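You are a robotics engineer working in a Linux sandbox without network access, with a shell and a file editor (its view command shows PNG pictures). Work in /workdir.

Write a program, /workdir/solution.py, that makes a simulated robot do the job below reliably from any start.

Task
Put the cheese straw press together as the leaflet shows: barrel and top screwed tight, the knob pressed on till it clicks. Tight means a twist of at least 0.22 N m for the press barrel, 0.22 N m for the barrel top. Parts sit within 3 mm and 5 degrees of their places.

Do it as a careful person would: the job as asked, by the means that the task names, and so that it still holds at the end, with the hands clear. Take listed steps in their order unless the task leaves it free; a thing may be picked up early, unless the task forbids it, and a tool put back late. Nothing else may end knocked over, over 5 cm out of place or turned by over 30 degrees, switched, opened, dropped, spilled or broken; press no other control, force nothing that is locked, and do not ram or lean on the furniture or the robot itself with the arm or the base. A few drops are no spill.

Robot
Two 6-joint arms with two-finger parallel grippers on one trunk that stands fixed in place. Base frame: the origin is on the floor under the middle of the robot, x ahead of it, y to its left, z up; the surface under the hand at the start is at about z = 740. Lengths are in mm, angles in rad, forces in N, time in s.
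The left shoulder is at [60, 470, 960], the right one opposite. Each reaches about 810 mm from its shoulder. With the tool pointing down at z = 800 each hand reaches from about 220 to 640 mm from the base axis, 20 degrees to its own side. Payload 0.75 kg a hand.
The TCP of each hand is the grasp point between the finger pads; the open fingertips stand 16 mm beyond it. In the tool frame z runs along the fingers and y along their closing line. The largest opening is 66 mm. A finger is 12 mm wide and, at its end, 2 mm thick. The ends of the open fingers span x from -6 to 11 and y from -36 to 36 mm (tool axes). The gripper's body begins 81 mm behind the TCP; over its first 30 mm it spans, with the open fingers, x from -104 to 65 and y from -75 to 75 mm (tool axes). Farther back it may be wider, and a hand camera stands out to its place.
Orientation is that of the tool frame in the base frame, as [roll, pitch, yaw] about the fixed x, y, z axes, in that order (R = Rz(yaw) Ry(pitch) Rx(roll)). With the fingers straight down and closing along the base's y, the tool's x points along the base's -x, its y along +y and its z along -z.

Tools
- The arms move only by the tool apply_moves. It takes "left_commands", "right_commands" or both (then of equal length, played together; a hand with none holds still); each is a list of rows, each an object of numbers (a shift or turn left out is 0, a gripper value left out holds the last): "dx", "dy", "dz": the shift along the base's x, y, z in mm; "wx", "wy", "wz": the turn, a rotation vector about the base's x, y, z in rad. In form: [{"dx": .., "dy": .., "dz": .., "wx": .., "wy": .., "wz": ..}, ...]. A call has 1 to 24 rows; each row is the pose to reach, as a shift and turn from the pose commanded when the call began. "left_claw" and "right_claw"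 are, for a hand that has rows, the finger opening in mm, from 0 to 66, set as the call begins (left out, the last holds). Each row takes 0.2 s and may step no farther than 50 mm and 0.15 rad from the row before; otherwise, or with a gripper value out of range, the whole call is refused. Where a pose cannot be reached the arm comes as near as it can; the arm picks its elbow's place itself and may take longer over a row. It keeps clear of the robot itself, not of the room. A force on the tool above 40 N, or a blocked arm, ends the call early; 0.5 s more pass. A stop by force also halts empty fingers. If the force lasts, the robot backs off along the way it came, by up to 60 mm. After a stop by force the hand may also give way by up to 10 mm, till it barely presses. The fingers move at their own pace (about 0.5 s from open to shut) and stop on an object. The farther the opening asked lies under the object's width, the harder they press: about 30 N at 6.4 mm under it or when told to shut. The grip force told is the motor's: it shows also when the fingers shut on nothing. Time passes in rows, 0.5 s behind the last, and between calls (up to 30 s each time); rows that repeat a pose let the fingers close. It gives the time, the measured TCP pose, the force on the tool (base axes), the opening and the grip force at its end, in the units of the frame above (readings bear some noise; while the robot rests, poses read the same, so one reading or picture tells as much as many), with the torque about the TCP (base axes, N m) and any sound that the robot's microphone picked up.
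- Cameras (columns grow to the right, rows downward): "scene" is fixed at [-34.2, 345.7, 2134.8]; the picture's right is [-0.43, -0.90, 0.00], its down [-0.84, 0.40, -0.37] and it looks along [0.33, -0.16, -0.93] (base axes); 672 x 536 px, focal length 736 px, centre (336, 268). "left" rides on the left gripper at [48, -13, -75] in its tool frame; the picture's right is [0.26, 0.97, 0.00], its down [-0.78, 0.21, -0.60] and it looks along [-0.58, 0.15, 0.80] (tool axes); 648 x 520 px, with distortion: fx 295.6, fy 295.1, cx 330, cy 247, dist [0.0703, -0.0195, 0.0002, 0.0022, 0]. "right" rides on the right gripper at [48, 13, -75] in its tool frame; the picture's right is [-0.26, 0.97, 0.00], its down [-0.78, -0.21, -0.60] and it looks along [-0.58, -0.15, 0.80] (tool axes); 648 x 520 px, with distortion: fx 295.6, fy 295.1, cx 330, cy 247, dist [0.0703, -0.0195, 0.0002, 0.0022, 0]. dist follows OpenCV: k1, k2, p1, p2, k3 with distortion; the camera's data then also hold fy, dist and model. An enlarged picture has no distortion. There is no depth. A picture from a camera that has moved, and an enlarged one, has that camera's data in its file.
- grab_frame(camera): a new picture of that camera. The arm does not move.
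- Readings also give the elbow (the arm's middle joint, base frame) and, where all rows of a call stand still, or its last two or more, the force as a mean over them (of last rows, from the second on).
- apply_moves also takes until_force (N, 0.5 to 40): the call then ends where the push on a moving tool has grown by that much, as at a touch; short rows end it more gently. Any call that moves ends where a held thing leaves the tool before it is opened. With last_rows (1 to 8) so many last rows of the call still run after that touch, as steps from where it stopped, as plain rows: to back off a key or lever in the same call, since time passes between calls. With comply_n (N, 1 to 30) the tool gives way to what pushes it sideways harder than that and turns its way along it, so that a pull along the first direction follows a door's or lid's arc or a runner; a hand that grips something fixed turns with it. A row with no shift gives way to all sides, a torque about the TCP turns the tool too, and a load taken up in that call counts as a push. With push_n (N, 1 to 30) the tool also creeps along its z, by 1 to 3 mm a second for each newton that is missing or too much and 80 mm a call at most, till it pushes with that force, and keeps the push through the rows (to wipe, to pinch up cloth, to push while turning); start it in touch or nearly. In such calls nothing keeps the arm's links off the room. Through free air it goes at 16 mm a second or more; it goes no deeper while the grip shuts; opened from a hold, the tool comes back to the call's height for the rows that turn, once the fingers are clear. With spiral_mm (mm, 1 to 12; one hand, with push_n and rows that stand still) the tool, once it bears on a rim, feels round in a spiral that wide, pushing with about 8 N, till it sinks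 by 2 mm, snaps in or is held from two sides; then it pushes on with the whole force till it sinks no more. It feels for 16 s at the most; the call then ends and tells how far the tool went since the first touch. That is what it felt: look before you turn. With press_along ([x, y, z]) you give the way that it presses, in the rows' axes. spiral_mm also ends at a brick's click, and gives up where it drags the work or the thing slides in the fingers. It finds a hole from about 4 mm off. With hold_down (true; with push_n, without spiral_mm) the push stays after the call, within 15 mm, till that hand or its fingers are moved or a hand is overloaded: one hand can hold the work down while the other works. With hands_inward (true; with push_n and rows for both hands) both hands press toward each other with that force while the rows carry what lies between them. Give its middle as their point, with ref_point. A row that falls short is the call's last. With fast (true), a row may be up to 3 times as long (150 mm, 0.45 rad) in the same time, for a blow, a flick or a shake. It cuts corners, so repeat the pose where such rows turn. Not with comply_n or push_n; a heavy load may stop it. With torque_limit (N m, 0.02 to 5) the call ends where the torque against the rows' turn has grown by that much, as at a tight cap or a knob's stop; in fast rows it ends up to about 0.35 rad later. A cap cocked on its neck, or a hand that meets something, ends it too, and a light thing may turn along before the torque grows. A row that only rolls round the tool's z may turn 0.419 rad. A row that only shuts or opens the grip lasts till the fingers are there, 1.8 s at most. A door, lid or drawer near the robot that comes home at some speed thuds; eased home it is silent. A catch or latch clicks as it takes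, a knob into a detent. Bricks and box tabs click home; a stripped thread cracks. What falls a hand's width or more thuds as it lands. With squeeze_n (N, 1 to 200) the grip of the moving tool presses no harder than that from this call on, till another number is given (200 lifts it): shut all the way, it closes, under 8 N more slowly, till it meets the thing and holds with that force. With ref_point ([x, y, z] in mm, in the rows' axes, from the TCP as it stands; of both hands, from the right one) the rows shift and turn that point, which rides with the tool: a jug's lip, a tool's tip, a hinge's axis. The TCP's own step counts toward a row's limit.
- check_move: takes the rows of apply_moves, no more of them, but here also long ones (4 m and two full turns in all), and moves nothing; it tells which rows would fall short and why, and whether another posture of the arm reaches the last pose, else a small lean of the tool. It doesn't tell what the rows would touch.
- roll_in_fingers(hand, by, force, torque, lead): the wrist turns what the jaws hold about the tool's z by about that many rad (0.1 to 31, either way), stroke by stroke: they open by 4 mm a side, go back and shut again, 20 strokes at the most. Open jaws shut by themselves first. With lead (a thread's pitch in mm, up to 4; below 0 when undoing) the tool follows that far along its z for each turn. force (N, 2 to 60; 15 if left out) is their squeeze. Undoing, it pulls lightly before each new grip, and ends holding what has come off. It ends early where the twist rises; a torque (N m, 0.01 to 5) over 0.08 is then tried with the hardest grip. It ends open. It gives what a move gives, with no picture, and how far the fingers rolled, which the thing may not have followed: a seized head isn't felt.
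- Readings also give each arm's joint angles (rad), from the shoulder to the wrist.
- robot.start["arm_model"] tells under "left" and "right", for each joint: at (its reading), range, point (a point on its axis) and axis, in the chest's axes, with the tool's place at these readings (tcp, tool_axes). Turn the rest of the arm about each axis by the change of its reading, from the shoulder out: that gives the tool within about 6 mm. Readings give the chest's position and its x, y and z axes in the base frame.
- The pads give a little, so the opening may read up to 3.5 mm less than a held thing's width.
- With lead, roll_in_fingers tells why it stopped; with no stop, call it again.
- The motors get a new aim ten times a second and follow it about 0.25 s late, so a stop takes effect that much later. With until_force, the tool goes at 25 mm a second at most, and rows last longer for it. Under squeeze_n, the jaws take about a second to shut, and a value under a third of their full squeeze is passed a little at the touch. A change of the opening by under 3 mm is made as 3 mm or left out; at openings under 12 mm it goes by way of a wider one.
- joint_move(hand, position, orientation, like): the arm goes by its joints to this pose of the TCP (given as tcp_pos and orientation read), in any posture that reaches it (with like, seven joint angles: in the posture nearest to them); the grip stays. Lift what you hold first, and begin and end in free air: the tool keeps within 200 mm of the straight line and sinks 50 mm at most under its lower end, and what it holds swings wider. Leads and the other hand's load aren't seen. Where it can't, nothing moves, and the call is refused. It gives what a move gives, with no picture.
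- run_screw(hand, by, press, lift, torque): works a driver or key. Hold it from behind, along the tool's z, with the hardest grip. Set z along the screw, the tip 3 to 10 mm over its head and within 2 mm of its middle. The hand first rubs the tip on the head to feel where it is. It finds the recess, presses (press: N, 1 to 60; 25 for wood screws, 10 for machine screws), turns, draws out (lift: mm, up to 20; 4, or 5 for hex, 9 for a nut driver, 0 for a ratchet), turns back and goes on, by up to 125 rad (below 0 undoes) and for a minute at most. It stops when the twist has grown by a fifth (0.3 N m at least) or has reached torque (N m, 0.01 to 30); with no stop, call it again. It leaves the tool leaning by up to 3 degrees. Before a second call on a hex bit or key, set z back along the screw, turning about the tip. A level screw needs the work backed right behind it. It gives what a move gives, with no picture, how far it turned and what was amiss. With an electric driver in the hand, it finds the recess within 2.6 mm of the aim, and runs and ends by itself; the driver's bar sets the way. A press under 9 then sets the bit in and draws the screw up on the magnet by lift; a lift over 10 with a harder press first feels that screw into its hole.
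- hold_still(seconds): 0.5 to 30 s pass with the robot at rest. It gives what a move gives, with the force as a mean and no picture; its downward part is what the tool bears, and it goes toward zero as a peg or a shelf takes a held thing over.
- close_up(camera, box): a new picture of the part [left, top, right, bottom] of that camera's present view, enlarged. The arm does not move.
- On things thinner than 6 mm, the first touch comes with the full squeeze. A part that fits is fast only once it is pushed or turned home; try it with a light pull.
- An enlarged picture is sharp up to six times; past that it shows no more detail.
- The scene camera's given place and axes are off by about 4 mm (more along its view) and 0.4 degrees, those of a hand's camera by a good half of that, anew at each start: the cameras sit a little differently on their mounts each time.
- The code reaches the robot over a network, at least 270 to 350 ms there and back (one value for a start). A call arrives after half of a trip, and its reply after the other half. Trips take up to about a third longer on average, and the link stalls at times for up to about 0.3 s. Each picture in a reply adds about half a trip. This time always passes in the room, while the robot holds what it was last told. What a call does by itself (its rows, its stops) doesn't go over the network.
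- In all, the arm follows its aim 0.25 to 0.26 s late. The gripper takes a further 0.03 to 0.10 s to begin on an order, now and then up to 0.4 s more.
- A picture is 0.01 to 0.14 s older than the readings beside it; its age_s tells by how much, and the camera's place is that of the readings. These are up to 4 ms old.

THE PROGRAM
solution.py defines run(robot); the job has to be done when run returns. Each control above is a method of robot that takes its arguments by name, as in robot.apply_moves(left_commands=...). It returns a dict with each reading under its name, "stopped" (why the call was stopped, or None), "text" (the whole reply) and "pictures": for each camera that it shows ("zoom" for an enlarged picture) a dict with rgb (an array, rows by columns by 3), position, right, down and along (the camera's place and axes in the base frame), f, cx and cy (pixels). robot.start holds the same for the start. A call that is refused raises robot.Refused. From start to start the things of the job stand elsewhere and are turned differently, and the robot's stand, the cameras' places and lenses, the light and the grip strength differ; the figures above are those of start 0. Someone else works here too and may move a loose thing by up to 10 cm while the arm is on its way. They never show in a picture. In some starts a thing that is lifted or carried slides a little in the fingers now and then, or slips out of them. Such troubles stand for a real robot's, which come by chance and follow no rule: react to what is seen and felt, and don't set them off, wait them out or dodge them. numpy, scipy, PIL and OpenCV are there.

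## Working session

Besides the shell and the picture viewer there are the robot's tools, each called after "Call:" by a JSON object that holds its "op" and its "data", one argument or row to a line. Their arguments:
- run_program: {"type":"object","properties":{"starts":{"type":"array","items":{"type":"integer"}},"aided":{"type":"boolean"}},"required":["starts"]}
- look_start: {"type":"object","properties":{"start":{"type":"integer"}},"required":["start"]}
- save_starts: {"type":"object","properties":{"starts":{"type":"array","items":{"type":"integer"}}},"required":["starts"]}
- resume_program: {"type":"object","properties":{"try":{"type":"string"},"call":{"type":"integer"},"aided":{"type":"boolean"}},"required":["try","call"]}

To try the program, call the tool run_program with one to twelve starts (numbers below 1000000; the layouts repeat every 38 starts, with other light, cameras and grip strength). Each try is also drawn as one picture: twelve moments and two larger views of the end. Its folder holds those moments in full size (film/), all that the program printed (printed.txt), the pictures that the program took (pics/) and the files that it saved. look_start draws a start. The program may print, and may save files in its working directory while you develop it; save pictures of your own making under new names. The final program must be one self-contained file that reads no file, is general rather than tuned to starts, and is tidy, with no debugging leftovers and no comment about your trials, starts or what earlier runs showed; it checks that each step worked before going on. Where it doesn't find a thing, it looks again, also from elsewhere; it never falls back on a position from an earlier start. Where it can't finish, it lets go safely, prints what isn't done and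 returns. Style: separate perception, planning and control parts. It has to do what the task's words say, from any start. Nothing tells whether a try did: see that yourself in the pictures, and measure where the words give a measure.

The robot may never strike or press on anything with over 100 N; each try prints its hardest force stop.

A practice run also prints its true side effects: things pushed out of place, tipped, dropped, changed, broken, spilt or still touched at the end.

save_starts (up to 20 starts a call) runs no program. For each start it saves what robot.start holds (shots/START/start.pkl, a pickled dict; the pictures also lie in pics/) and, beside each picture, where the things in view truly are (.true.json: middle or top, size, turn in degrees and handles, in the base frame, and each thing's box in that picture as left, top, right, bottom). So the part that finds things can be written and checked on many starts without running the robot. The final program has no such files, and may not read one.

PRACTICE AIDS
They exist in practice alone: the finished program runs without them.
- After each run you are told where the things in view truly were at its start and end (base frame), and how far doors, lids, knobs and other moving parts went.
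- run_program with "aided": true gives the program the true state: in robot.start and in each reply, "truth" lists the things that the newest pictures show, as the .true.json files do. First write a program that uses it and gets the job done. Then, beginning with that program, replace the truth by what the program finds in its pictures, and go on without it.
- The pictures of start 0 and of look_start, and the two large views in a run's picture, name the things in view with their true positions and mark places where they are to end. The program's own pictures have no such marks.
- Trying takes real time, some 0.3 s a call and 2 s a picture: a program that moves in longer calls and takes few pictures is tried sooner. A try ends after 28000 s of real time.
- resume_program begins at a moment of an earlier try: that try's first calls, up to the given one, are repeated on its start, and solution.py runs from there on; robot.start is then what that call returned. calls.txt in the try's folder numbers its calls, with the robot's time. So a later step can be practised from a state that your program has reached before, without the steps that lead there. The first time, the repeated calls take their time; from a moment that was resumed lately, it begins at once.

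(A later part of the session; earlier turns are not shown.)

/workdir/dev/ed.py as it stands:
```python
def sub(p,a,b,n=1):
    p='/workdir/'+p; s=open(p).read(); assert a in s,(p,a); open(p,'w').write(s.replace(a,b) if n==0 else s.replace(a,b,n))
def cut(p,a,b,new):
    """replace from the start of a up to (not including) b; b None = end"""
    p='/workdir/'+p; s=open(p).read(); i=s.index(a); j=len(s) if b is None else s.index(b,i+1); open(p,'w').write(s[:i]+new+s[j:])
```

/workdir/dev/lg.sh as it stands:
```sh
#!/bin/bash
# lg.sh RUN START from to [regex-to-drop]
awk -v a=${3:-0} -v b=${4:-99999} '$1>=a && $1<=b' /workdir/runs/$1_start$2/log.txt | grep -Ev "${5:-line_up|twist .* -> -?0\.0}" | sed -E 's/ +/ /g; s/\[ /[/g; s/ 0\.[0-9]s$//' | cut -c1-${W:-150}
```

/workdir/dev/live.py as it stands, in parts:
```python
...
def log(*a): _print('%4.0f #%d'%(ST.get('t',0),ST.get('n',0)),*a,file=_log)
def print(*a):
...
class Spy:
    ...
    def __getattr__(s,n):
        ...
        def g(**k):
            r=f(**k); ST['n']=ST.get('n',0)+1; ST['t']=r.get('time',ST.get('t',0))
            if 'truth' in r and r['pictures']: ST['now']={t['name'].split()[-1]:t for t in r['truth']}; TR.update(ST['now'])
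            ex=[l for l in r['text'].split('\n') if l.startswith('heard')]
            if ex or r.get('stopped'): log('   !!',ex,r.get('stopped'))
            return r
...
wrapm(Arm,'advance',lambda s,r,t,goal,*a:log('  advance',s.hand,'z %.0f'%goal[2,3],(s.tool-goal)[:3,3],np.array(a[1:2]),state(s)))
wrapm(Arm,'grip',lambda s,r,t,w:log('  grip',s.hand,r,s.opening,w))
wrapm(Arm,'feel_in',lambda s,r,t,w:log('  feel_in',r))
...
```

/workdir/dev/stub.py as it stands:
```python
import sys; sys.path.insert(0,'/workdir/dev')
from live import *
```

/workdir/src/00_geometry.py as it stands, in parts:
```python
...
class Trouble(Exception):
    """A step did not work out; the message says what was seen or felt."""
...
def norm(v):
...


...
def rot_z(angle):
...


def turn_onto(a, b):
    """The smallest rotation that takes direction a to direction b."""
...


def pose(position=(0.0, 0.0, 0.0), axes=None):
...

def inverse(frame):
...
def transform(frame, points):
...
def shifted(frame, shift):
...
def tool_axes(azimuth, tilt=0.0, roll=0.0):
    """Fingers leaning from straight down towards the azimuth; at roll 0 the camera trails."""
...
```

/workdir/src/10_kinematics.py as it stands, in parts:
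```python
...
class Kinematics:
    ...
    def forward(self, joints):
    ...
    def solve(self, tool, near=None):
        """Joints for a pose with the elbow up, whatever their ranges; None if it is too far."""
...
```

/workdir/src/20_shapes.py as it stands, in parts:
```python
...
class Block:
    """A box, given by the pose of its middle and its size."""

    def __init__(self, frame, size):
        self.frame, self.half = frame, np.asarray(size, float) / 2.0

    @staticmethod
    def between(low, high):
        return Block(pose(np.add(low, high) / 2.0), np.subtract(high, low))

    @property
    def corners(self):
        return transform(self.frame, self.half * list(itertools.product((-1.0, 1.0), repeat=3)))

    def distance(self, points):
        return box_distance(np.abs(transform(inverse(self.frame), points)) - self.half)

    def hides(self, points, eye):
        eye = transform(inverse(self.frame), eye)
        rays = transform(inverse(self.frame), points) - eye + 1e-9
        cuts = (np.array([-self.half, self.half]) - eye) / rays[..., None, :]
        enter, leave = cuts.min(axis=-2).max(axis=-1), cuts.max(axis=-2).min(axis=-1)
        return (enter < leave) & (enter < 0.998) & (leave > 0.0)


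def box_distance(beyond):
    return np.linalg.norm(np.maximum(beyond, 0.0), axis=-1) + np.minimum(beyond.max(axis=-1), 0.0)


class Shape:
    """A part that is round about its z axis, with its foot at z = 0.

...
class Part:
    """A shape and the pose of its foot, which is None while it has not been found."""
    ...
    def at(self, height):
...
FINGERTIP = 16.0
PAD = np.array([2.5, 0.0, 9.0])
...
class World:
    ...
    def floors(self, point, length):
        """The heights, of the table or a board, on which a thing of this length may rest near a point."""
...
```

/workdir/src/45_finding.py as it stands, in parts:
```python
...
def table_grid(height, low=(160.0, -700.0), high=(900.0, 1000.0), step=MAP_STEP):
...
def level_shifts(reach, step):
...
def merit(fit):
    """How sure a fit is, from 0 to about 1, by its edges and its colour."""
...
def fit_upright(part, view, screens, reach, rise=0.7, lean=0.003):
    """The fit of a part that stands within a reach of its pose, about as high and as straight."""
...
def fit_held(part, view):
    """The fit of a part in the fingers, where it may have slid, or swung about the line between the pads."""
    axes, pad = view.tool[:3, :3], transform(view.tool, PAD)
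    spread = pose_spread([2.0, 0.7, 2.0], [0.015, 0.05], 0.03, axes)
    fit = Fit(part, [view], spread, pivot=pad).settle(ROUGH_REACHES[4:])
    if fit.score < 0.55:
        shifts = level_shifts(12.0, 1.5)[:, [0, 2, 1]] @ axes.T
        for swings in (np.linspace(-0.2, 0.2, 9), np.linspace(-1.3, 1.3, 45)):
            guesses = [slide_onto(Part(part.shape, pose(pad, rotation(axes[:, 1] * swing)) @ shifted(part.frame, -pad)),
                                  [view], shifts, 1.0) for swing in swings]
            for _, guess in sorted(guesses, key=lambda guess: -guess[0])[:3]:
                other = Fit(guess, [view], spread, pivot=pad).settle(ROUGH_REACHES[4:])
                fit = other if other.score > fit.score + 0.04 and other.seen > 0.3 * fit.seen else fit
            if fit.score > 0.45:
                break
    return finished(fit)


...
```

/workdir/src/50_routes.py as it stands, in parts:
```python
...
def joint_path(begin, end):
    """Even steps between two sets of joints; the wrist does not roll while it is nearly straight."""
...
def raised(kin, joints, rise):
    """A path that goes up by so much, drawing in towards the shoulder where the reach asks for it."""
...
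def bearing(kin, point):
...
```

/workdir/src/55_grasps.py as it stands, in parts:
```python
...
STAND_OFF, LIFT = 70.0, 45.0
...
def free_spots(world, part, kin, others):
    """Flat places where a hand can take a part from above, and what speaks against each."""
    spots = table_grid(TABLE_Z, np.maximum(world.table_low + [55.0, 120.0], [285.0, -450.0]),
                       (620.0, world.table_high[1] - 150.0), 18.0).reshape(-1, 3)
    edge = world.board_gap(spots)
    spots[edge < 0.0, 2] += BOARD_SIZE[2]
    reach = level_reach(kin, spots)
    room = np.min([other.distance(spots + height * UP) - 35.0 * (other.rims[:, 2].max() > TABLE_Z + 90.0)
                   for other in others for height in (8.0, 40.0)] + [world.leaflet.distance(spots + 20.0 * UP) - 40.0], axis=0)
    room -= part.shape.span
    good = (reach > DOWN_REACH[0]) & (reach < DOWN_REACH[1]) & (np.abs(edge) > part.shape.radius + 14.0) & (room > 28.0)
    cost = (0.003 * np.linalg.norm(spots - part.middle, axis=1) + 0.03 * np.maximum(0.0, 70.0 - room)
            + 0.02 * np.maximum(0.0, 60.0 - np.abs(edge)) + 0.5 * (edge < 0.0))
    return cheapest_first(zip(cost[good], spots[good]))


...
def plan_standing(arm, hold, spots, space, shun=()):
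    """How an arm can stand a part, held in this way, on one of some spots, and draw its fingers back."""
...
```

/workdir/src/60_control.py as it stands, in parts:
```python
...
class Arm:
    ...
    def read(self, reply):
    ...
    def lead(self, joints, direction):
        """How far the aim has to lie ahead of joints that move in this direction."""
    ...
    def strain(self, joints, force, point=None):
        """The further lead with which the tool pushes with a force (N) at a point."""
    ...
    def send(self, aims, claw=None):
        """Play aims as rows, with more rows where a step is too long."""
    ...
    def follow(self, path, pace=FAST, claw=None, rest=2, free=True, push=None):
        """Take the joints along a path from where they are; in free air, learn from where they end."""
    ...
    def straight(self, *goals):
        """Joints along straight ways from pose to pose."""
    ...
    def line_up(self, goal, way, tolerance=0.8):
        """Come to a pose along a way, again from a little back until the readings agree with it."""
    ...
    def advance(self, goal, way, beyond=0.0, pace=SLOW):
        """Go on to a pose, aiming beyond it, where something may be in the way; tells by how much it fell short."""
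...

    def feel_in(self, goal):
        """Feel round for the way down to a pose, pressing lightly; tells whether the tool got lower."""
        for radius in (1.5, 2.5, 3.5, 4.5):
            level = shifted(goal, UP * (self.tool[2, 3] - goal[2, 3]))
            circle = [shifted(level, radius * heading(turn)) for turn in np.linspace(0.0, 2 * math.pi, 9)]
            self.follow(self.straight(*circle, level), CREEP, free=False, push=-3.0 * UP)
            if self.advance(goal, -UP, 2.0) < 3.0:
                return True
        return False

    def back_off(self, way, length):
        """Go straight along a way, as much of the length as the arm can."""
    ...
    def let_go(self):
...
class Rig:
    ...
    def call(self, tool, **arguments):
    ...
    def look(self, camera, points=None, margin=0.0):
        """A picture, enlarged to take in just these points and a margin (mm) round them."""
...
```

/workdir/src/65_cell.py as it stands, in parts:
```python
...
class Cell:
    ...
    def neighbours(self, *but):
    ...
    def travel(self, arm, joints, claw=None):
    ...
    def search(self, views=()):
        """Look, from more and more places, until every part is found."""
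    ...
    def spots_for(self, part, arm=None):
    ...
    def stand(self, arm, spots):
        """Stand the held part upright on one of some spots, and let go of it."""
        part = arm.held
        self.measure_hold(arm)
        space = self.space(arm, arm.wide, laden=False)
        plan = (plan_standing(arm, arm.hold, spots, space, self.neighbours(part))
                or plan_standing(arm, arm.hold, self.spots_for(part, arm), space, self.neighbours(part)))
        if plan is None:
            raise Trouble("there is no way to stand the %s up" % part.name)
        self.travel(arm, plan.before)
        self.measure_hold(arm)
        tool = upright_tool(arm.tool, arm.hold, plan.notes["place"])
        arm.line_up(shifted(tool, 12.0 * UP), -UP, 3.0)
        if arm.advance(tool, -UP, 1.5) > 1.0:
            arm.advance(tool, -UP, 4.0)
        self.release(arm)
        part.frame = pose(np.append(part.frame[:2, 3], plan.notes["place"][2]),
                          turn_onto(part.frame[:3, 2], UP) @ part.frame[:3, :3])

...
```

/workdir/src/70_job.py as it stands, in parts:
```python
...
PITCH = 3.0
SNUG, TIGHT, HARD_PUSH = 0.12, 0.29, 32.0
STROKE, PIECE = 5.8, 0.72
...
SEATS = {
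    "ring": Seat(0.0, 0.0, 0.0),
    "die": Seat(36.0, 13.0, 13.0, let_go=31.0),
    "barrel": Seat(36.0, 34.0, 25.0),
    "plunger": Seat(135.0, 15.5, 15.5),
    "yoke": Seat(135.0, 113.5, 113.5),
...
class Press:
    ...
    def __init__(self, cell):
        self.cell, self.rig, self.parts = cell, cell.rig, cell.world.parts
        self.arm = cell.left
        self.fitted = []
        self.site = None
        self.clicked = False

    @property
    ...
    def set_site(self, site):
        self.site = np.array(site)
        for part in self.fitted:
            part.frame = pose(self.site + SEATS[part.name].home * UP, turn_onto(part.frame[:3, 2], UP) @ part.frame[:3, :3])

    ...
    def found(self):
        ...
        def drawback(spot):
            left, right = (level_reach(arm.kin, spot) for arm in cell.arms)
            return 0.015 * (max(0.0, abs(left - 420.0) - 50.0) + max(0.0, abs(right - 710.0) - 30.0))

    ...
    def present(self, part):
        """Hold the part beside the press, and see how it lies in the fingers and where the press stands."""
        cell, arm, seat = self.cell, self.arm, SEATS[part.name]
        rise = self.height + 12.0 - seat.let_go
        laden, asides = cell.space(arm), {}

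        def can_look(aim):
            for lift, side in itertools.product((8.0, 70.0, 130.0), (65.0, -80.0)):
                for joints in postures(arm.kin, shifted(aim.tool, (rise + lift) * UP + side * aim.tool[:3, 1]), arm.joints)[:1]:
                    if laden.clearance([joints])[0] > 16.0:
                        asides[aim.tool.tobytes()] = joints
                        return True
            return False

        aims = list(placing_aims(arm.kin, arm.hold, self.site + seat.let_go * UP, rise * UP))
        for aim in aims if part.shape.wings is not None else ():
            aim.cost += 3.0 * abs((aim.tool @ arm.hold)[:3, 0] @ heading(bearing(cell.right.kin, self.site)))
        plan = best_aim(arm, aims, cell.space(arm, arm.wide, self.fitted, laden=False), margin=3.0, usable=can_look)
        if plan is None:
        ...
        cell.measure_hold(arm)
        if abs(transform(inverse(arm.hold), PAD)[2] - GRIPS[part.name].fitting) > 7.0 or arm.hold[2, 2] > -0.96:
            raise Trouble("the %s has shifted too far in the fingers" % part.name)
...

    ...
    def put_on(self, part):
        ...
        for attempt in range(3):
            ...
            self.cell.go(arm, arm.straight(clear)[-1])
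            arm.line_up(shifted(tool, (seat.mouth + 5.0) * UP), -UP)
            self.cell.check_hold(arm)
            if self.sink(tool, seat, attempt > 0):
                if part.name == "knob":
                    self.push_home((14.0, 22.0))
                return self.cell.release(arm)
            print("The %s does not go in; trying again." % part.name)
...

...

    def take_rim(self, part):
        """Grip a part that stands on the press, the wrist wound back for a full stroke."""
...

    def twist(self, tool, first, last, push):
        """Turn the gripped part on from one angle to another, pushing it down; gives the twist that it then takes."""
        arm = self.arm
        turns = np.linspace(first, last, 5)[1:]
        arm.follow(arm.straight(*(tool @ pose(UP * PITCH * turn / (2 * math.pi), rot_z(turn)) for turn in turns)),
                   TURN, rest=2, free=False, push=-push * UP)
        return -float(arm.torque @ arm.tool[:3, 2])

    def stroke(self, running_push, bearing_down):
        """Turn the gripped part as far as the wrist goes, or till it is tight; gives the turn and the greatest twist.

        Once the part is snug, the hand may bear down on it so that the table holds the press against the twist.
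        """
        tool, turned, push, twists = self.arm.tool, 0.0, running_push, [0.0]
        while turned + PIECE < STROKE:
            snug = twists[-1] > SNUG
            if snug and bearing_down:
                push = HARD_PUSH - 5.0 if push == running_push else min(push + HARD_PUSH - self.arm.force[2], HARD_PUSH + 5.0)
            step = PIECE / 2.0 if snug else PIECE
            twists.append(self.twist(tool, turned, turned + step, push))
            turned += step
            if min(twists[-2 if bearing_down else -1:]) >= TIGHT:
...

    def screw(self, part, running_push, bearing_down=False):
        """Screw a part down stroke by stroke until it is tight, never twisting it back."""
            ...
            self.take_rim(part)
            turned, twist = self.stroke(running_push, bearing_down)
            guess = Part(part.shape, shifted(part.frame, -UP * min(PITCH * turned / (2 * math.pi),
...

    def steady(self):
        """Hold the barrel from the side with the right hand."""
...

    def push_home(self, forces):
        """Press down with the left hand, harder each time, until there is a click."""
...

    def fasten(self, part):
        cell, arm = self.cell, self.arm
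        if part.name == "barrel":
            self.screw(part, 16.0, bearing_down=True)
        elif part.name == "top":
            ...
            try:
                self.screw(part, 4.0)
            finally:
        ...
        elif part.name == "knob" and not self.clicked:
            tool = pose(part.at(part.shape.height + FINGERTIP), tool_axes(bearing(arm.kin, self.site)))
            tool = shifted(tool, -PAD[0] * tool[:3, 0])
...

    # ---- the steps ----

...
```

```bash
cd /workdir && cp dev/stub.py solution.py && cat > /tmp/e.py <<'EOF'
import sys; sys.path.insert(0,'/workdir/dev')
from ed import *
K='src/60_control.py'
sub(K,'''    def feel_in(self''','''    def bear_down(self, goals, force):
        """Play poses, one a row, while the push downwards goes over to a force (N) as it is read."""
        joints = self.joints
        slack = self.aim - joints - self.lead(joints, np.zeros(6))
        unit_push = self.strain(joints, -UP)
        jacobian = self.kin.jacobian(joints)
        present = jacobian[2] @ slack / (jacobian[2] @ unit_push)
        wanted = present + force - self.force[2]
        aims = []
        for goal, push in zip(goals, np.linspace(present, wanted, len(goals) + 1)[1:]):
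            joints = self.kin.solve(shifted(goal, UP * (self.tool[2, 3] - goal[2, 3])), joints)
            if joints is None:
                raise Trouble("the %s hand cannot bear down here" % self.hand)
            aims.append(joints + self.lead(joints, np.zeros(6)) + push * unit_push)
        self.send(aims + aims[-1:] * 2)

    def feel_in(self''')
J='src/70_job.py'
cut(J,'    def twist(','    def screw(','''    def twist(self, tool, first, last, push):
        """Turn the gripped part on from one angle to another, pushing it down; gives the twist that it then takes."""
        self.arm.bear_down([tool @ pose(axes=rot_z(turn)) for turn in np.linspace(first, last, 7)[1:]], push)
        return -float(self.arm.torque @ self.arm.tool[:3, 2])

    def stroke(self, push, snug_push):
        """Turn the gripped part as far as the wrist goes, or till it is tight; gives the turn and the greatest twist.

        Where the hand bears down harder once the part is snug, the table holds the press against the twist.
        """
        tool, turned, twists = self.arm.tool, 0.0, [0.0]
        while turned + PIECE < STROKE and min(twists[-2 if snug_push > push else -1:]) < TIGHT:
            step, force = (PIECE / 2.0, snug_push) if twists[-1] > SNUG else (PIECE, push)
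            twists.append(self.twist(tool, turned, turned + step, force))
            turned += step
        if snug_push > push:
            self.twist(tool, turned, turned + 0.1, 0.0)
        self.arm.let_go()
        return turned, max(twists)

''')
sub(J,'def screw(self, part, running_push, bearing_down=False):','def screw(self, part, push, snug_push):')
sub(J,'self.stroke(running_push, bearing_down)','self.stroke(push, snug_push)')
sub(J,'self.screw(part, 16.0, bearing_down=True)','self.screw(part, 15.0, 33.0)')
sub(J,'self.screw(part, 4.0)','self.screw(part, 5.0, 5.0)')
sub(J,'SNUG, TIGHT, HARD_PUSH = 0.12, 0.29, 32.0','SNUG, TIGHT = 0.12, 0.29')
sub(J,'''                if part.name == "knob":
                    self.push_home((14.0, 22.0))
''','')
cut(J,'    def push_home(','    def fasten(','''    @property
    def clicked(self):
        return any("snap" in sound or "click" in sound for sound in self.rig.sounds)

    def push_home(self, knob):
        """Press on the knob with shut fingers, harder each time, until it clicks."""
        arm = self.arm
        tool = pose(knob.at(knob.shape.height + FINGERTIP), tool_axes(bearing(arm.kin, self.site)))
        tool = shifted(tool, -PAD[0] * tool[:3, 0])
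        self.cell.travel(arm, arm.straight(shifted(tool, 30.0 * UP))[-1], 0.0)
        arm.line_up(shifted(tool, 6.0 * UP), -UP)
        arm.advance(tool, -UP, 2.0)
        for force in (18.0, 25.0, 30.0, 34.0):
            if not self.clicked:
                arm.bear_down([tool] * 5, force)
        arm.bear_down([tool] * 3, 0.0)
        arm.back_off(UP, STAND_OFF)
        if not self.clicked:
            raise Trouble("the knob does not click")

''')
cut(J,'            tool = pose(part.at(part.shape.height + FINGERTIP)','    # ---- the steps','''            self.push_home(part)

''')
sub(J,'        cell, arm = self.cell, self.arm\n        if part.name == "barrel":','        cell = self.cell\n        if part.name == "barrel":')
sub(J,'        self.clicked = False\n','')
sub(J,'''            arm.line_up(shifted(tool, (seat.mouth + 5.0) * UP), -UP)
''','''            arm.line_up(shifted(tool, (seat.mouth + 5.0) * UP), -UP)
            self.rig.sounds.clear()
''')
G='src/55_grasps.py'
sub(G,'+ 0.02 * np.maximum(0.0, 60.0 - np.abs(edge)) + 0.5 * (edge < 0.0))','''+ 0.02 * np.maximum(0.0, 60.0 - np.abs(edge)) + 0.5 * (edge < 0.0)
            + 0.008 * np.maximum(0.0, world.table_low[0] + 130.0 - spots[:, 0]))''')
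sub(J,'return 0.015 * (max(0.0, abs(left - 420.0) - 50.0) + max(0.0, abs(right - 710.0) - 30.0))','''return 0.015 * (max(0.0, abs(left - 430.0) - 60.0) + max(0.0, abs(right - 720.0) - 40.0)
                            + max(0.0, cell.world.table_low[0] + 180.0 - spot[0]))''')
C='src/65_cell.py'
sub(C,'''        plan = (plan_standing(arm, arm.hold, spots, space, self.neighbours(part))
                or plan_standing(arm, arm.hold, self.spots_for(part, arm), space, self.neighbours(part)))
''','''        plans = (plan_standing(arm, arm.hold, [(cost, spot + gap * UP) for cost, spot in choice], space, self.neighbours(part))
                 for choice in (spots, self.spots_for(part, arm)) for gap in (0.0, 2.5, 5.0))
        plan = next(filter(None, plans), None)
''')
sub(C,'''        part.frame = pose(np.append(part.frame[:2, 3], plan.notes["place"][2]),
                          turn_onto(part.frame[:3, 2], UP) @ part.frame[:3, :3])''','''        part.stand_at(np.append(part.frame[:2, 3], self.world.floors(part.middle, 0.0)[0]))''')
sub('src/20_shapes.py','''    def distance(self, points):
        return self.shape.distance(transform''','''    def stand_at(self, foot):
        self.frame = pose(foot, turn_onto(self.frame[:3, 2], UP) @ self.frame[:3, :3])

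    def distance(self, points):
        return self.shape.distance(transform''')
sub(J,'part.frame = pose(self.site + SEATS[part.name].home * UP, turn_onto(part.frame[:3, 2], UP) @ part.frame[:3, :3])','part.stand_at(self.site + SEATS[part.name].home * UP)')
L='dev/live.py'
sub(L,"if ex or r.get('stopped'): log('   !!',ex,r.get('stopped'))","if ex or r.get('stopped'): log('   !!',ex,(r.get('stopped') or '')[:70],r.get('left_tcp_pos'),r.get('right_tcp_pos'))")
EOF
python /tmp/e.py; python dev/sh.py 027_start7 f177* f179* f18[0-3]*fit_held*;  dev/lg.sh 027 7 402 440 "line_up|plan_"
```

```text
 406 #180 stand
 406 #181 fit_held plunger 0.78/0.78 [461.5 210. 932.2] err [-2.5 2.7 2.2] tilt 0.9/1
 406 #181 hold left [0.9 0.6 157.5] lean 1.3
 410 #183 fit_held plunger 0.80/0.80 [542. 265.2 781.6] err [-2.6 2.9 0.6] tilt 0.4/1
 410 #183 hold left [0.4 0.6 158.7] lean 1.2
 417 #186 advance left z 907 [3.5 -1.1 6.7] [1.5] F [4.9 -2.9 16.3] Mz -0.03 op 7.0
 419 #187 advance left z 907 [3.4 -0.8 5.3] [4.] F [4. -2.2 15.7] Mz 0.00 op 7.0
 425 #191 fit_upright barrel 0.65/0.65 [416.3 161.1 763.5] err [-1.7 2.2 -1.5] tilt 0.1/0
 425 #191 fit_upright barrel 0.66/0.66 [416.2 161.2 763.6] err [-1.8 2.2 -1.4] tilt 0.1/0
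 425 #191 fit_on_axis plunger 0.21/0.13 [416. 162.6 754.3] err [-134.9 -98.7 14.3] tilt 0.7/0
 428 #193 refit plunger 0.80/0.80 [547. 264.7 739.3] err [-2.9 3.7 -0.7] tilt 0.1/0
 431 #195 still plunger True 0.76 [-0.1 -0.1 0.5]
 434 #196 advance left z 878 [0.8 -0.2 -0.1] [] F [0.9 -0.3 1.6] Mz 0.00 op 25.8
 436 #197 grip left True 8.8 10.0
```

View /tmp/s.png

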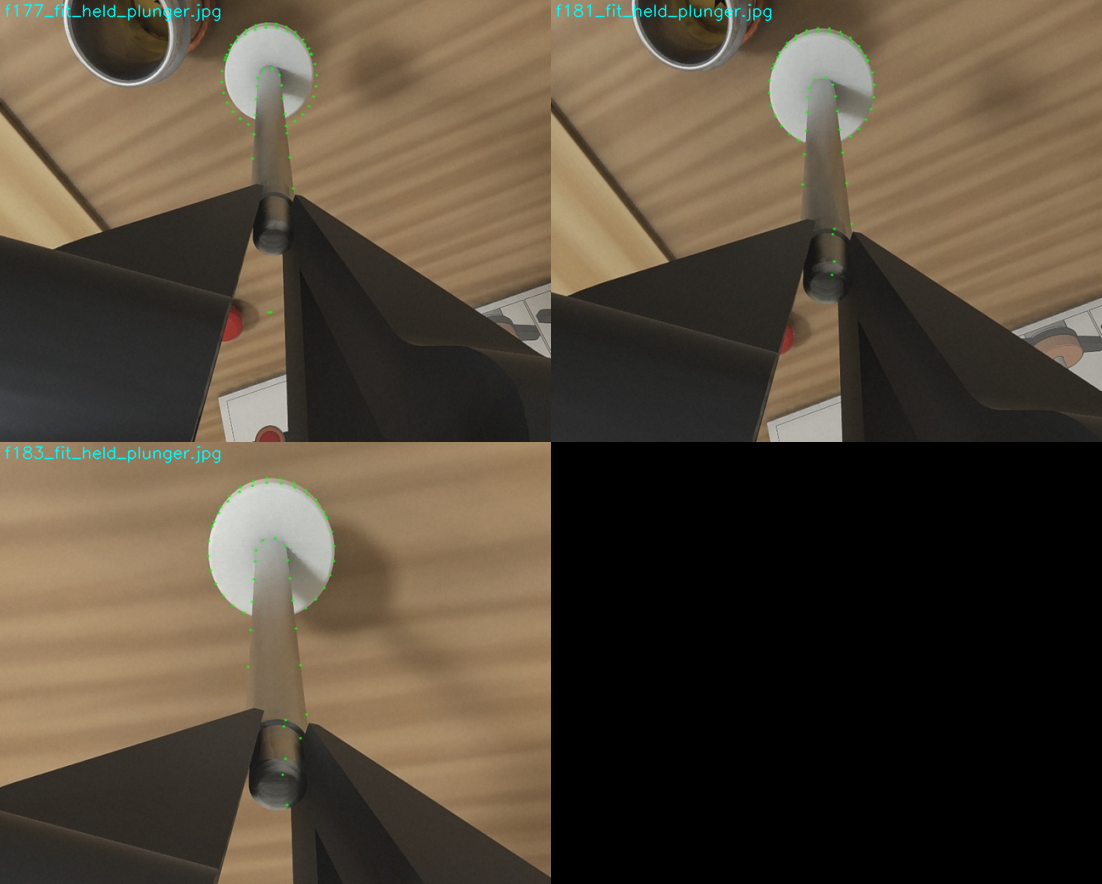

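```bash
cd /workdir && dev/lg.sh 027 7 640 770 "line_up|plan_|-> 0.0[0-7]" | cut -c1-110; python - <<'EOF'
import glob,re
import numpy as np
rows=[]
for f in sorted(glob.glob('/workdir/runs/02[5-7]*/log.txt')):
    L=open(f).read().split('\n')
    for i,l in enumerate(L):
        m=re.search(r'(advance|line_up) (\w+) (z \d+ )?\[([^\]]*)\] (\[[^\]]*\] )?F',l)
        if m: rows.append((m[1],m[2],m[5],np.array(m[4].split(),float)))
for kind in ('line_up','advance'):
  for h in ('left','right'):
    e=np.array([r[3] for r in rows if r[0]==kind and r[1]==h and r[2] in(None,'[] ')])
    lat=np.hypot(e[:,0],e[:,1]); print(kind,h,len(e),'mean',e.mean(0).round(1),'sd',e.std(0).round(1),'lat 50/90/max',np.percentile(lat,[50,90,100]).round(1),'z min/max',e[:,2].min(),e[:,2].max())
EOF
```

```text
 643 #290 twist 2.9 push 4 -> 0.08 [-0.2 0.6 -1.4] F [-3.1 3.8 5.9] Mz 0.08 op 57.3
 651 #293 twist 5.0 push 4 -> 0.08 [0.6 0.6 -2.4] F [2.4 -1. 6.1] Mz 0.08 op 57.3
 655 #296 fit_upright top 0.65/0.65 [416.5 163.2 868.6] err [-1.7 2.3 -0.9] tilt 1.3/0
 672 #301 grip left True 56.4 58.0
 674 #302 twist 0.7 push 4 -> 0.09 [-0.4 -0.2 -0.4] F [0.1 -0.1 1.9] Mz 0.09 op 56.4
 687 #307 twist 4.3 push 4 -> 0.09 [0.5 0.9 -2. ] F [2.3 -1.7 6.7] Mz 0.09 op 56.4
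 693 #309 twist 5.8 push 4 -> 0.11 [-0.6 0.5 -2.8] F [1.1 -1.8 3. ] Mz 0.11 op 56.4
 694 #311 fit_upright top 0.67/0.67 [415.6 163.9 866.1] err [-1.6 2. -0.4] tilt 1.2/0
 713 #317 grip left True 56.8 58.0
 726 #322 twist 3.6 push 4 -> -0.00 [-0.5 0.7 -1.8] F [3.7 -3.2 5.8] Mz 0.00 op 56.8
 734 #325 twist 5.8 push 4 -> -0.01 [0.3 0.2 -3.1] F [-1.9 1.5 3.7] Mz -0.01 op 56.8
 736 #327 fit_upright top 0.66/0.66 [415.9 163.8 863.1] err [-2.2 1.9 -0.4] tilt 1.1/0
 752 #332 grip left True 57.3 58.0
 758 #334 twist 1.4 push 4 -> 0.08 [-0.9 0.1 -0.6] F [1.8 -1.5 4.4] Mz 0.08 op 57.3
 760 #335 twist 2.2 push 4 -> 0.25 [-1.9 -0.3 -0.8] F [-1. -0.5 5.8] Mz 0.25 op 56.3
 762 #336 twist 2.5 push 4 -> 0.30 [-2.4 0.8 -0.9] F [-9.5 6.2 7.7] Mz 0.30 op 52.4
 764 #338 fit_upright top 0.75/0.75 [417.9 164.5 862.8] err [-2.2 2.6 -0.7] tilt 1.0/0
 764 #338 >>> The top is tight: 0.30 N m.
line_up left 358 mean [-0.1  0.1 -0.1] sd [0.6 0.5 0.9] lat 50/90/max [0.6 1.1 2.9] z min/max -2.4 2.4
line_up right 52 mean [-0.1 -0.3 -0.4] sd [0.6 0.6 0.8] lat 50/90/max [0.9 1.4 1.8] z min/max -2.0 1.8
advance left 206 mean [-0.1  0.1 -0.2] sd [0.7 0.6 1. ] lat 50/90/max [0.6 1.5 2.3] z min/max -3.3 2.4
advance right 32 mean [ 0.2 -0.1 -0.1] sd [0.9 0.7 0.9] lat 50/90/max [0.9 1.8 3. ] z min/max -2.7 1.8
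```

```bash
cd /workdir && cat > /tmp/e.py <<'EOF'
import sys; sys.path.insert(0,'/workdir/dev')
from ed import *
J='src/70_job.py'
cut(J,'    def take_rim(','    def steady(','''    def take_rim(self, part, centred):
        """Grip a part that stands on the press, the wrist wound back for a full stroke.

        Either the wrist's axis lies on the part's, or the middle of the pads does, which holds better.
        """
        arm, grip = self.arm, GRIPS[part.name]
        for attempt in range(3):
            joints = arm.kin.solve(pose(part.at(grip.fitting + PAD[2] + 1.5 * attempt), tool_axes(0.0)), arm.joints)
            if joints is None or raised(arm.kin, joints, 40.0) is None:
                break
            joints[5] = -arm.kin.sense * STROKE / 2.0
            tool = arm.kin.forward(joints) @ pose([-PAD[0] * centred, 0.0, 0.0])
            if norm((tool - arm.tool)[:3, 3]) > 20.0:
                self.cell.travel(arm, raised(arm.kin, joints, 40.0)[-1], 66.0)
            else:
                arm.follow(joint_path(arm.joints, raised(arm.kin, joints, 12.0)[-1]))
            arm.line_up(tool, -UP, 1.2)
            if arm.grip(grip.width):
                return
            arm.let_go()
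        raise Trouble("the %s cannot be gripped to turn it" % part.name)

    def twist(self, tool, first, last, push):
        """Turn the gripped part on from one angle to another, pushing it down; gives the twist that it then takes."""
        arm = self.arm
        arm.bear_down([tool @ pose(axes=rot_z(turn)) for turn in np.linspace(first, last, 7)[1:]], push)
        readings = [-arm.torque @ arm.tool[:3, 2]]
        while np.mean(readings) > SNUG and len(readings) < 3:
            self.rig.call("hold_still", seconds=0.5)
            readings.append(-arm.torque @ arm.tool[:3, 2])
        return float(np.mean(readings))

    def stroke(self, push, snug_push):
        """Turn the gripped part as far as the wrist goes, or till it is tight; gives the turn and the greatest twist.

        Where the hand bears down harder once the part is snug, the table holds the press against the twist.
        """
        arm = self.arm
        tool, width, turned, twists = arm.tool, arm.opening, 0.0, [0.0]
        while turned + PIECE < STROKE and twists[-1] < TIGHT and min(twists[-5:]) < SNUG and arm.opening > width - 2.5:
            step, force = (PIECE / 3.0, snug_push) if twists[-1] > SNUG else (PIECE, push)
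            twists.append(self.twist(tool, turned, turned + step, force))
            turned += step
        if snug_push > push:
            arm.bear_down([tool @ pose(axes=rot_z(turned + 0.03 * row)) for row in range(4)], 0.0)
        arm.let_go()
        return turned, max(twists)

    def screw(self, part, push, snug_push):
        """Screw a part down stroke by stroke until it is tight, never twisting it back."""
        arm, seat, twists = self.arm, SEATS[part.name], [0.0]
        arm.wide = 66.0
        while len(twists) < 9 and max(twists) < TIGHT and min(twists[-3:]) < JUST_TIGHT:
            self.take_rim(part, twists[-1] > SNUG + 0.06)
            turned, twist = self.stroke(push, snug_push)
            twists.append(twist)
            sunk = min(PITCH * turned / (2 * math.pi), part.frame[2, 3] - self.site[2] - seat.home)
            guess = Part(part.shape, shifted(part.frame, -sunk * UP))
            fit = fit_upright(guess, self.rig.look("left", guess.rims, 12.0), self.fitted, 9.0, rise=1.0)
            part.frame = fit.part.frame if merit(fit) > 0.33 else guess.frame
            self.set_site(np.append(part.at(part.shape.height)[:2], self.site[2]))
        arm.back_off(UP, STAND_OFF)
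        if max(twists) < JUST_TIGHT:
            raise Trouble("the %s does not get tight" % part.name)
        print("The %s is tight at %.2f N m." % (part.name, max(twists)))

''')
sub(J,'SNUG, TIGHT = 0.12, 0.29','SNUG, JUST_TIGHT, TIGHT = 0.13, 0.27, 0.32')
sub(J,'if abs(transform(inverse(arm.hold), PAD)[2] - GRIPS[part.name].fitting) > 7.0 or','if transform(inverse(arm.hold), PAD)[2] < GRIPS[part.name].fitting - 6.0 or')
F='src/45_finding.py'
sub(F,'shifts = level_shifts(12.0, 1.5)[:, [0, 2, 1]] @ axes.T','''shifts = table_grid(0.0, (-12.0, -12.0), (12.1, 12.1 + 0.2 * part.shape.height), 1.5).reshape(-1, 3)[:, [0, 2, 1]] @ axes.T''')
L='dev/live.py'
sub(L,"log('  grip',s.hand,r,s.opening,w)","log('  grip',s.hand,r,s.opening,w,'N',s.rig.reply[s.hand+'_finger_force'])")
EOF
python /tmp/e.py; python -c "
import sys; sys.path.insert(0,'dev'); import live"
```

```text
(no output)
```

Call:
{"op": "run_program", "data": {
  "starts": [7,10,11,12,13,14,15,16],
  "aided": true
}}

```text
start 7: the program ran to its end; ended at 1062 s after 484 calls; force stops 0; side effects: none; picture: runs/029_start7/film.png
truly, at the start (base frame, mm): press foot ring middle [513.0, 159.0, 758.0], turned -95.0 degrees; star die middle [440.0, 332.0, 746.0], turned 9.0 degrees; plunger middle [616.0, -89.0, 832.0], turned 97.0 degrees; finger yoke middle [541.0, 462.0, 755.0], turned 19.0 degrees; stop collar middle [338.0, -143.0, 759.0], turned 7.0 degrees; press barrel middle [426.0, 637.0, 805.0], turned 30.0 degrees; barrel top middle [615.0, -236.0, 756.0], turned -51.0 degrees; palm knob middle [660.0, 59.0, 755.0], turned -64.0 degrees; maple board middle [478.0, -113.0, 745.0], turned -88.0 degrees
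truly, at the end (base frame, mm): press foot ring middle [428.0, 150.0, 758.0], turned 149.0 degrees; finger yoke middle [429.0, 150.0, 858.0], turned -58.0 degrees; stop collar middle [428.0, 150.0, 889.0], turned -22.0 degrees; press barrel middle [428.0, 150.0, 820.0], turned -150.0 degrees; barrel top middle [428.0, 150.0, 871.0], turned -28.0 degrees; palm knob middle [428.0, 150.0, 923.0], turned -51.0 degrees; maple board middle [526.0, 525.0, 745.0], turned -90.0 degrees
  86 The ring is in place.
 119 The die is in place.
 198 Trouble with the barrel: the barrel cannot be gripped to turn it.
 247 Trouble with the barrel: the barrel cannot be gripped to turn it.
 297 Trouble with the barrel: the barrel cannot be gripped to turn it.
 350 The barrel is tight at 0.36 N m.
 352 The barrel is in place.
 435 The plunger is in place.
 452 Trouble with the yoke: the left hand was stopped: stopped in row 5 (left hand): the held thing left the tool; the commanded pose is now the measured one.
 496 The yoke is in place.
 641 Trouble with the top: the top cannot be gripped to turn it.
 724 Trouble with the top: the top cannot be gripped to turn it.
 802 Trouble with the top: the top cannot be gripped to turn it.
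 871 The top is tight at 0.50 N m.
 886 The top is in place.
 975 The collar is in place.
1056 The knob is in place.
1056 The press is put together.
1062 cpu 38 calls 484

start 10: the program ran to its end; ended at 500 s after 239 calls; force stops 0; side effects: none; picture: runs/029_start10/film.png
truly, at the start (base frame, mm): press foot ring middle [475.0, 160.0, 758.0], turned -104.0 degrees; star die middle [604.0, 199.0, 746.0], turned -48.0 degrees; plunger middle [701.0, -83.0, 753.0], turned -110.0 degrees; finger yoke middle [471.0, 621.0, 754.0], turned -76.0 degrees; stop collar middle [327.0, 121.0, 749.0], turned 138.0 degrees; press barrel middle [597.0, 564.0, 805.0], turned -107.0 degrees; barrel top middle [485.0, -208.0, 758.0], turned -151.0 degrees; palm knob middle [530.0, -124.0, 765.0], turned -123.0 degrees; maple board middle [431.0, -87.0, 745.0], turned -97.0 degrees
truly, at the end (base frame, mm): press foot ring middle [466.0, 170.0, 758.0], turned 138.0 degrees; star die middle [466.0, 170.0, 759.0], turned -175.0 degrees; plunger middle [701.0, -83.0, 753.0], turned -110.0 degrees; finger yoke middle [471.0, 621.0, 754.0], turned -76.0 degrees; stop collar middle [327.0, 121.0, 749.0], turned 138.0 degrees; press barrel middle [466.0, 170.0, 820.0], turned 80.0 degrees; barrel top middle [485.0, -208.0, 758.0], turned -151.0 degrees; palm knob middle [395.0, 79.0, 755.0], turned -100.0 degrees; maple board middle [451.0, 492.0, 745.0], turned -91.0 degrees
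  69 The ring is in place.
 129 The die is in place.
 195 Trouble with the barrel: the barrel cannot be gripped to turn it.
 245 Trouble with the barrel: the barrel cannot be gripped to turn it.
 294 Trouble with the barrel: the barrel cannot be gripped to turn it.
 350 The barrel is tight at 0.43 N m.
 353 The barrel is in place.
 405 Trouble with the plunger: there is no way to get at the plunger.
 427 Trouble with the plunger: there is no way to get at the plunger.
 439 Trouble with the plunger: there is no way to get at the plunger.
 452 Trouble with the plunger: there is no way to get at the plunger.
 464 Trouble with the plunger: there is no way to get at the plunger.
 476 Trouble with the plunger: there is no way to get at the plunger.
 489 Trouble with the plunger: there is no way to get at the plunger.
 489 Stopping: the plunger could not be put on.  Not done: plunger, yoke, top, collar, knob.
 500 cpu 33 calls 239

start 11: the program ran to its end; ended at 238 s after 115 calls; force stops 0; side effects: none; picture: runs/029_start11/film.png
truly, at the start (base frame, mm): press foot ring middle [496.0, 71.0, 758.0], turned -120.0 degrees; star die middle [406.0, 197.0, 751.0], turned -127.0 degrees; plunger middle [714.0, -249.0, 753.0], turned 85.0 degrees; finger yoke middle [338.0, 302.0, 755.0], turned -31.0 degrees; stop collar middle [347.0, -129.0, 759.0], turned 137.0 degrees; press barrel middle [642.0, 350.0, 766.0], turned -92.0 degrees; barrel top middle [431.0, -46.0, 755.0], turned 12.0 degrees; palm knob middle [416.0, -321.0, 755.0], turned 165.0 degrees; maple board middle [447.0, -187.0, 745.0], turned -96.0 degrees
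truly, at the end (base frame, mm): press foot ring middle [414.0, 88.0, 758.0], turned -133.0 degrees; star die middle [414.0, 89.0, 759.0], turned -88.0 degrees; plunger middle [714.0, -249.0, 753.0], turned 85.0 degrees; finger yoke middle [338.0, 302.0, 755.0], turned -31.0 degrees; stop collar middle [347.0, -129.0, 759.0], turned 137.0 degrees; press barrel middle [642.0, 350.0, 766.0], turned -92.0 degrees; barrel top middle [431.0, -46.0, 755.0], turned 12.0 degrees; palm knob middle [416.0, -321.0, 755.0], turned 165.0 degrees; maple board middle [427.0, 349.0, 745.0], turned -81.0 degrees
 108 The ring is in place.
 143 The die is in place.
 147 Trouble with the barrel: there is no way to get at the barrel.
 160 Trouble with the barrel: there is no way to get at the barrel.
 174 Trouble with the barrel: there is no way to get at the barrel.
 187 Trouble with the barrel: there is no way to get at the barrel.
 201 Trouble with the barrel: there is no way to get at the barrel.
 214 Trouble with the barrel: there is no way to get at the barrel.
 228 Trouble with the barrel: there is no way to get at the barrel.
 228 Stopping: the barrel could not be put on.  Not done: barrel, plunger, yoke, top, collar, knob.
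 238 cpu 24 calls 115

start 12: the program ran to its end; ended at 1003 s after 462 calls; force stops 0; side effects: none; picture: runs/029_start12/film.png
truly, at the start (base frame, mm): press foot ring middle [435.0, 97.0, 758.0], turned -90.0 degrees; star die middle [531.0, 338.0, 756.0], turned -107.0 degrees; plunger middle [457.0, 3.0, 822.0], turned -17.0 degrees; finger yoke middle [471.0, 184.0, 745.0], turned 5.0 degrees; stop collar middle [417.0, -145.0, 759.0], turned 160.0 degrees; press barrel middle [321.0, 434.0, 805.0], turned 111.0 degrees; barrel top middle [551.0, 84.0, 748.0], turned -176.0 degrees; palm knob middle [502.0, -205.0, 765.0], turned -37.0 degrees; maple board middle [415.0, -209.0, 745.0], turned -80.0 degrees; maple board middle [397.0, 419.0, 745.0], turned -89.0 degrees
truly, at the end (base frame, mm): press foot ring middle [333.0, 122.0, 758.0], turned 149.0 degrees; plunger middle [333.0, 121.0, 837.0], turned -29.0 degrees; finger yoke middle [334.0, 122.0, 858.0], turned -38.0 degrees; stop collar middle [333.0, 122.0, 889.0], turned 163.0 degrees; press barrel middle [333.0, 122.0, 820.0], turned -52.0 degrees; barrel top middle [333.0, 122.0, 871.0], turned -88.0 degrees; palm knob middle [333.0, 121.0, 923.0], turned -21.0 degrees; maple board middle [397.0, 419.0, 745.0], turned -89.0 degrees
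  87 The ring is in place.
 116 The die is in place.
 184 Trouble with the barrel: the barrel cannot be gripped to turn it.
 234 Trouble with the barrel: the barrel cannot be gripped to turn it.
 284 Trouble with the barrel: the barrel cannot be gripped to turn it.
 335 The barrel is tight at 0.37 N m.
 338 The barrel is in place.
 408 The plunger is in place.
 448 The yoke is in place.
 587 Trouble with the top: the top cannot be gripped to turn it.
 664 Trouble with the top: the top cannot be gripped to turn it.
 742 Trouble with the top: the top cannot be gripped to turn it.
 812 The top is tight at 0.49 N m.
 828 The top is in place.
 905 The collar is in place.
 998 The knob is in place.
 998 The press is put together.
1003 cpu 35 calls 462

start 13: the program ran to its end; ended at 1003 s after 465 calls; force stops 0; side effects: none; picture: runs/029_start13/film.png
truly, at the start (base frame, mm): press foot ring middle [435.0, 250.0, 758.0], turned -93.0 degrees; star die middle [331.0, 196.0, 746.0], turned -75.0 degrees; plunger middle [391.0, -289.0, 753.0], turned 136.0 degrees; finger yoke middle [462.0, 660.0, 755.0], turned -177.0 degrees; stop collar middle [443.0, 83.0, 749.0], turned -126.0 degrees; press barrel middle [340.0, 338.0, 795.0], turned 149.0 degrees; barrel top middle [548.0, 267.0, 748.0], turned 43.0 degrees; palm knob middle [417.0, 144.0, 755.0], turned -34.0 degrees; maple board middle [439.0, -57.0, 745.0], turned -93.0 degrees; maple board middle [410.0, 579.0, 745.0], turned -78.0 degrees
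truly, at the end (base frame, mm): press foot ring middle [417.0, 170.0, 758.0], turned 92.0 degrees; finger yoke middle [417.0, 170.0, 858.0], turned 130.0 degrees; stop collar middle [417.0, 170.0, 889.0], turned -107.0 degrees; press barrel middle [417.0, 170.0, 820.0], turned -39.0 degrees; barrel top middle [417.0, 170.0, 871.0], turned 4.0 degrees; palm knob middle [417.0, 170.0, 923.0], turned -32.0 degrees; maple board middle [410.0, 579.0, 745.0], turned -78.0 degrees
  73 Trouble with the ring: the left hand was stopped: stopped in row 6 (left hand): the held thing left the tool; the commanded pose is now the measured one.
 102 Trouble with the ring: the left hand was stopped: stopped in row 5 (left hand): the held thing left the tool; the commanded pose is now the measured one.
 164 The ring is in place.
 192 The die is in place.
 259 Trouble with the barrel: the barrel cannot be gripped to turn it.
 309 Trouble with the barrel: the barrel cannot be gripped to turn it.
 360 Trouble with the barrel: the barrel cannot be gripped to turn it.
 421 The barrel is tight at 0.34 N m.
 425 The barrel is in place.
 500 The plunger does not go in; trying again.
 528 The plunger is in place.
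 563 The yoke is in place.
 646 Trouble with the top: the top cannot be gripped to turn it.
 731 Trouble with the top: the top cannot be gripped to turn it.
 807 Trouble with the top: the top cannot be gripped to turn it.
 883 The top is tight at 0.55 N m.
 899 The top is in place.
 944 The collar is in place.
 998 The knob is in place.
 998 The press is put together.
1003 cpu 33 calls 465

start 14: the program ran to its end; ended at 989 s after 467 calls; force stops 0; side effects: none; picture: runs/029_start14/film.png
truly, at the start (base frame, mm): press foot ring middle [465.0, 195.0, 758.0], turned -73.0 degrees; star die middle [504.0, 331.0, 746.0], turned -141.0 degrees; plunger middle [421.0, 95.0, 822.0], turned -170.0 degrees; finger yoke middle [560.0, 469.0, 755.0], turned -156.0 degrees; stop collar middle [559.0, -91.0, 759.0], turned 129.0 degrees; press barrel middle [359.0, 317.0, 795.0], turned 47.0 degrees; barrel top middle [354.0, -108.0, 758.0], turned -45.0 degrees; palm knob middle [525.0, 60.0, 755.0], turned 134.0 degrees; maple board middle [430.0, -110.0, 745.0], turned -89.0 degrees
truly, at the end (base frame, mm): press foot ring middle [341.0, 192.0, 758.0], turned -173.0 degrees; star die middle [341.0, 192.0, 759.0], turned 80.0 degrees; plunger middle [341.0, 192.0, 837.0], turned 171.0 degrees; finger yoke middle [341.0, 192.0, 858.0], turned 139.0 degrees; stop collar middle [341.0, 192.0, 889.0], turned 159.0 degrees; press barrel middle [341.0, 192.0, 820.0], turned -98.0 degrees; barrel top middle [341.0, 192.0, 871.0], turned -71.0 degrees; palm knob middle [341.0, 192.0, 923.0], turned 130.0 degrees; maple board middle [458.0, 525.0, 745.0], turned -87.0 degrees
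  91 The ring is in place.
 131 The die is in place.
 194 Trouble with the barrel: the barrel cannot be gripped to turn it.
 252 Trouble with the barrel: the barrel cannot be gripped to turn it.
 301 Trouble with the barrel: the barrel cannot be gripped to turn it.
 350 The barrel is tight at 0.41 N m.
 352 The barrel is in place.
 390 The plunger is in place.
 429 The yoke is in place.
 568 Trouble with the top: the top cannot be gripped to turn it.
 650 Trouble with the top: the top cannot be gripped to turn it.
 727 Trouble with the top: the top cannot be gripped to turn it.
 801 The top is tight at 0.47 N m.
 817 The top is in place.
 902 The collar is in place.
 984 The knob is in place.
 984 The press is put together.
 989 cpu 31 calls 467

start 15: the program ran to its end; ended at 1019 s after 479 calls; force stops 0; side effects: none; picture: runs/029_start15/film.png
truly, at the start (base frame, mm): press foot ring middle [452.0, 58.0, 758.0], turned -103.0 degrees; star die middle [283.0, 311.0, 756.0], turned 4.0 degrees; plunger middle [430.0, -168.0, 832.0], turned 124.0 degrees; finger yoke middle [393.0, 436.0, 755.0], turned 148.0 degrees; stop collar middle [408.0, -51.0, 749.0], turned -19.0 degrees; press barrel middle [275.0, 168.0, 766.0], turned 169.0 degrees; barrel top middle [615.0, 113.0, 748.0], turned 110.0 degrees; palm knob middle [609.0, -140.0, 765.0], turned -86.0 degrees; maple board middle [426.0, 340.0, 745.0], turned -98.0 degrees; maple board middle [483.0, -221.0, 745.0], turned -85.0 degrees
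truly, at the end (base frame, mm): press foot ring middle [394.0, 161.0, 758.0], turned 158.0 degrees; star die middle [394.0, 162.0, 759.0], turned -107.0 degrees; plunger middle [394.0, 161.0, 837.0], turned 156.0 degrees; finger yoke middle [394.0, 161.0, 858.0], turned 155.0 degrees; stop collar middle [394.0, 161.0, 889.0], turned -6.0 degrees; press barrel middle [394.0, 161.0, 820.0], turned 151.0 degrees; barrel top middle [394.0, 161.0, 871.0], turned 154.0 degrees; palm knob middle [394.0, 161.0, 923.0], turned -39.0 degrees; maple board middle [426.0, 340.0, 745.0], turned -98.0 degrees
  91 The ring is in place.
 127 The die is in place.
 227 Trouble with the barrel: the barrel cannot be gripped to turn it.
 278 Trouble with the barrel: the barrel cannot be gripped to turn it.
 326 Trouble with the barrel: the barrel cannot be gripped to turn it.
 376 The barrel is tight at 0.35 N m.
 378 The barrel is in place.
 472 The plunger is in place.
 506 The yoke is in place.
 619 Trouble with the top: the top cannot be gripped to turn it.
 697 Trouble with the top: the top cannot be gripped to turn it.
 771 Trouble with the top: the top cannot be gripped to turn it.
 845 The top is tight at 0.40 N m.
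 859 The top is in place.
 914 The collar is in place.
1014 The knob is in place.
1014 The press is put together.
1019 cpu 41 calls 479

start 16: the program ran to its end; ended at 191 s after 94 calls; force stops 0; side effects: none; picture: runs/029_start16/film.png
truly, at the start (base frame, mm): press foot ring middle [426.0, 109.0, 758.0], turned -91.0 degrees; star die middle [517.0, 214.0, 746.0], turned -31.0 degrees; plunger middle [466.0, -213.0, 832.0], turned -64.0 degrees; finger yoke middle [395.0, 554.0, 753.0], turned -11.0 degrees; stop collar middle [593.0, -258.0, 752.0], turned -88.0 degrees; press barrel middle [595.0, 289.0, 766.0], turned 87.0 degrees; barrel top middle [360.0, 32.0, 748.0], turned 176.0 degrees; palm knob middle [307.0, -91.0, 765.0], turned -145.0 degrees; maple board middle [420.0, -169.0, 745.0], turned -90.0 degrees
truly, at the end (base frame, mm): press foot ring middle [426.0, 108.0, 758.0], turned -90.0 degrees; star die middle [426.0, 108.0, 759.0], turned -29.0 degrees; plunger middle [466.0, -213.0, 832.0], turned -64.0 degrees; finger yoke middle [395.0, 554.0, 753.0], turned -11.0 degrees; stop collar middle [593.0, -258.0, 752.0], turned -88.0 degrees; press barrel middle [595.0, 289.0, 766.0], turned 87.0 degrees; barrel top middle [360.0, 32.0, 748.0], turned 176.0 degrees; palm knob middle [307.0, -91.0, 765.0], turned -145.0 degrees; maple board middle [365.0, 423.0, 745.0], turned -93.0 degrees
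  62 The ring is in place.
  94 The die is in place.
  98 Trouble with the barrel: there is no way to get at the barrel.
 112 Trouble with the barrel: there is no way to get at the barrel.
 125 Trouble with the barrel: there is no way to get at the barrel.
 139 Trouble with the barrel: there is no way to get at the barrel.
 153 Trouble with the barrel: there is no way to get at the barrel.
 167 Trouble with the barrel: there is no way to get at the barrel.
 180 Trouble with the barrel: there is no way to get at the barrel.
 180 Stopping: the barrel could not be put on.  Not done: barrel, plunger, yoke, top, collar, knob.
 191 cpu 28 calls 94
```

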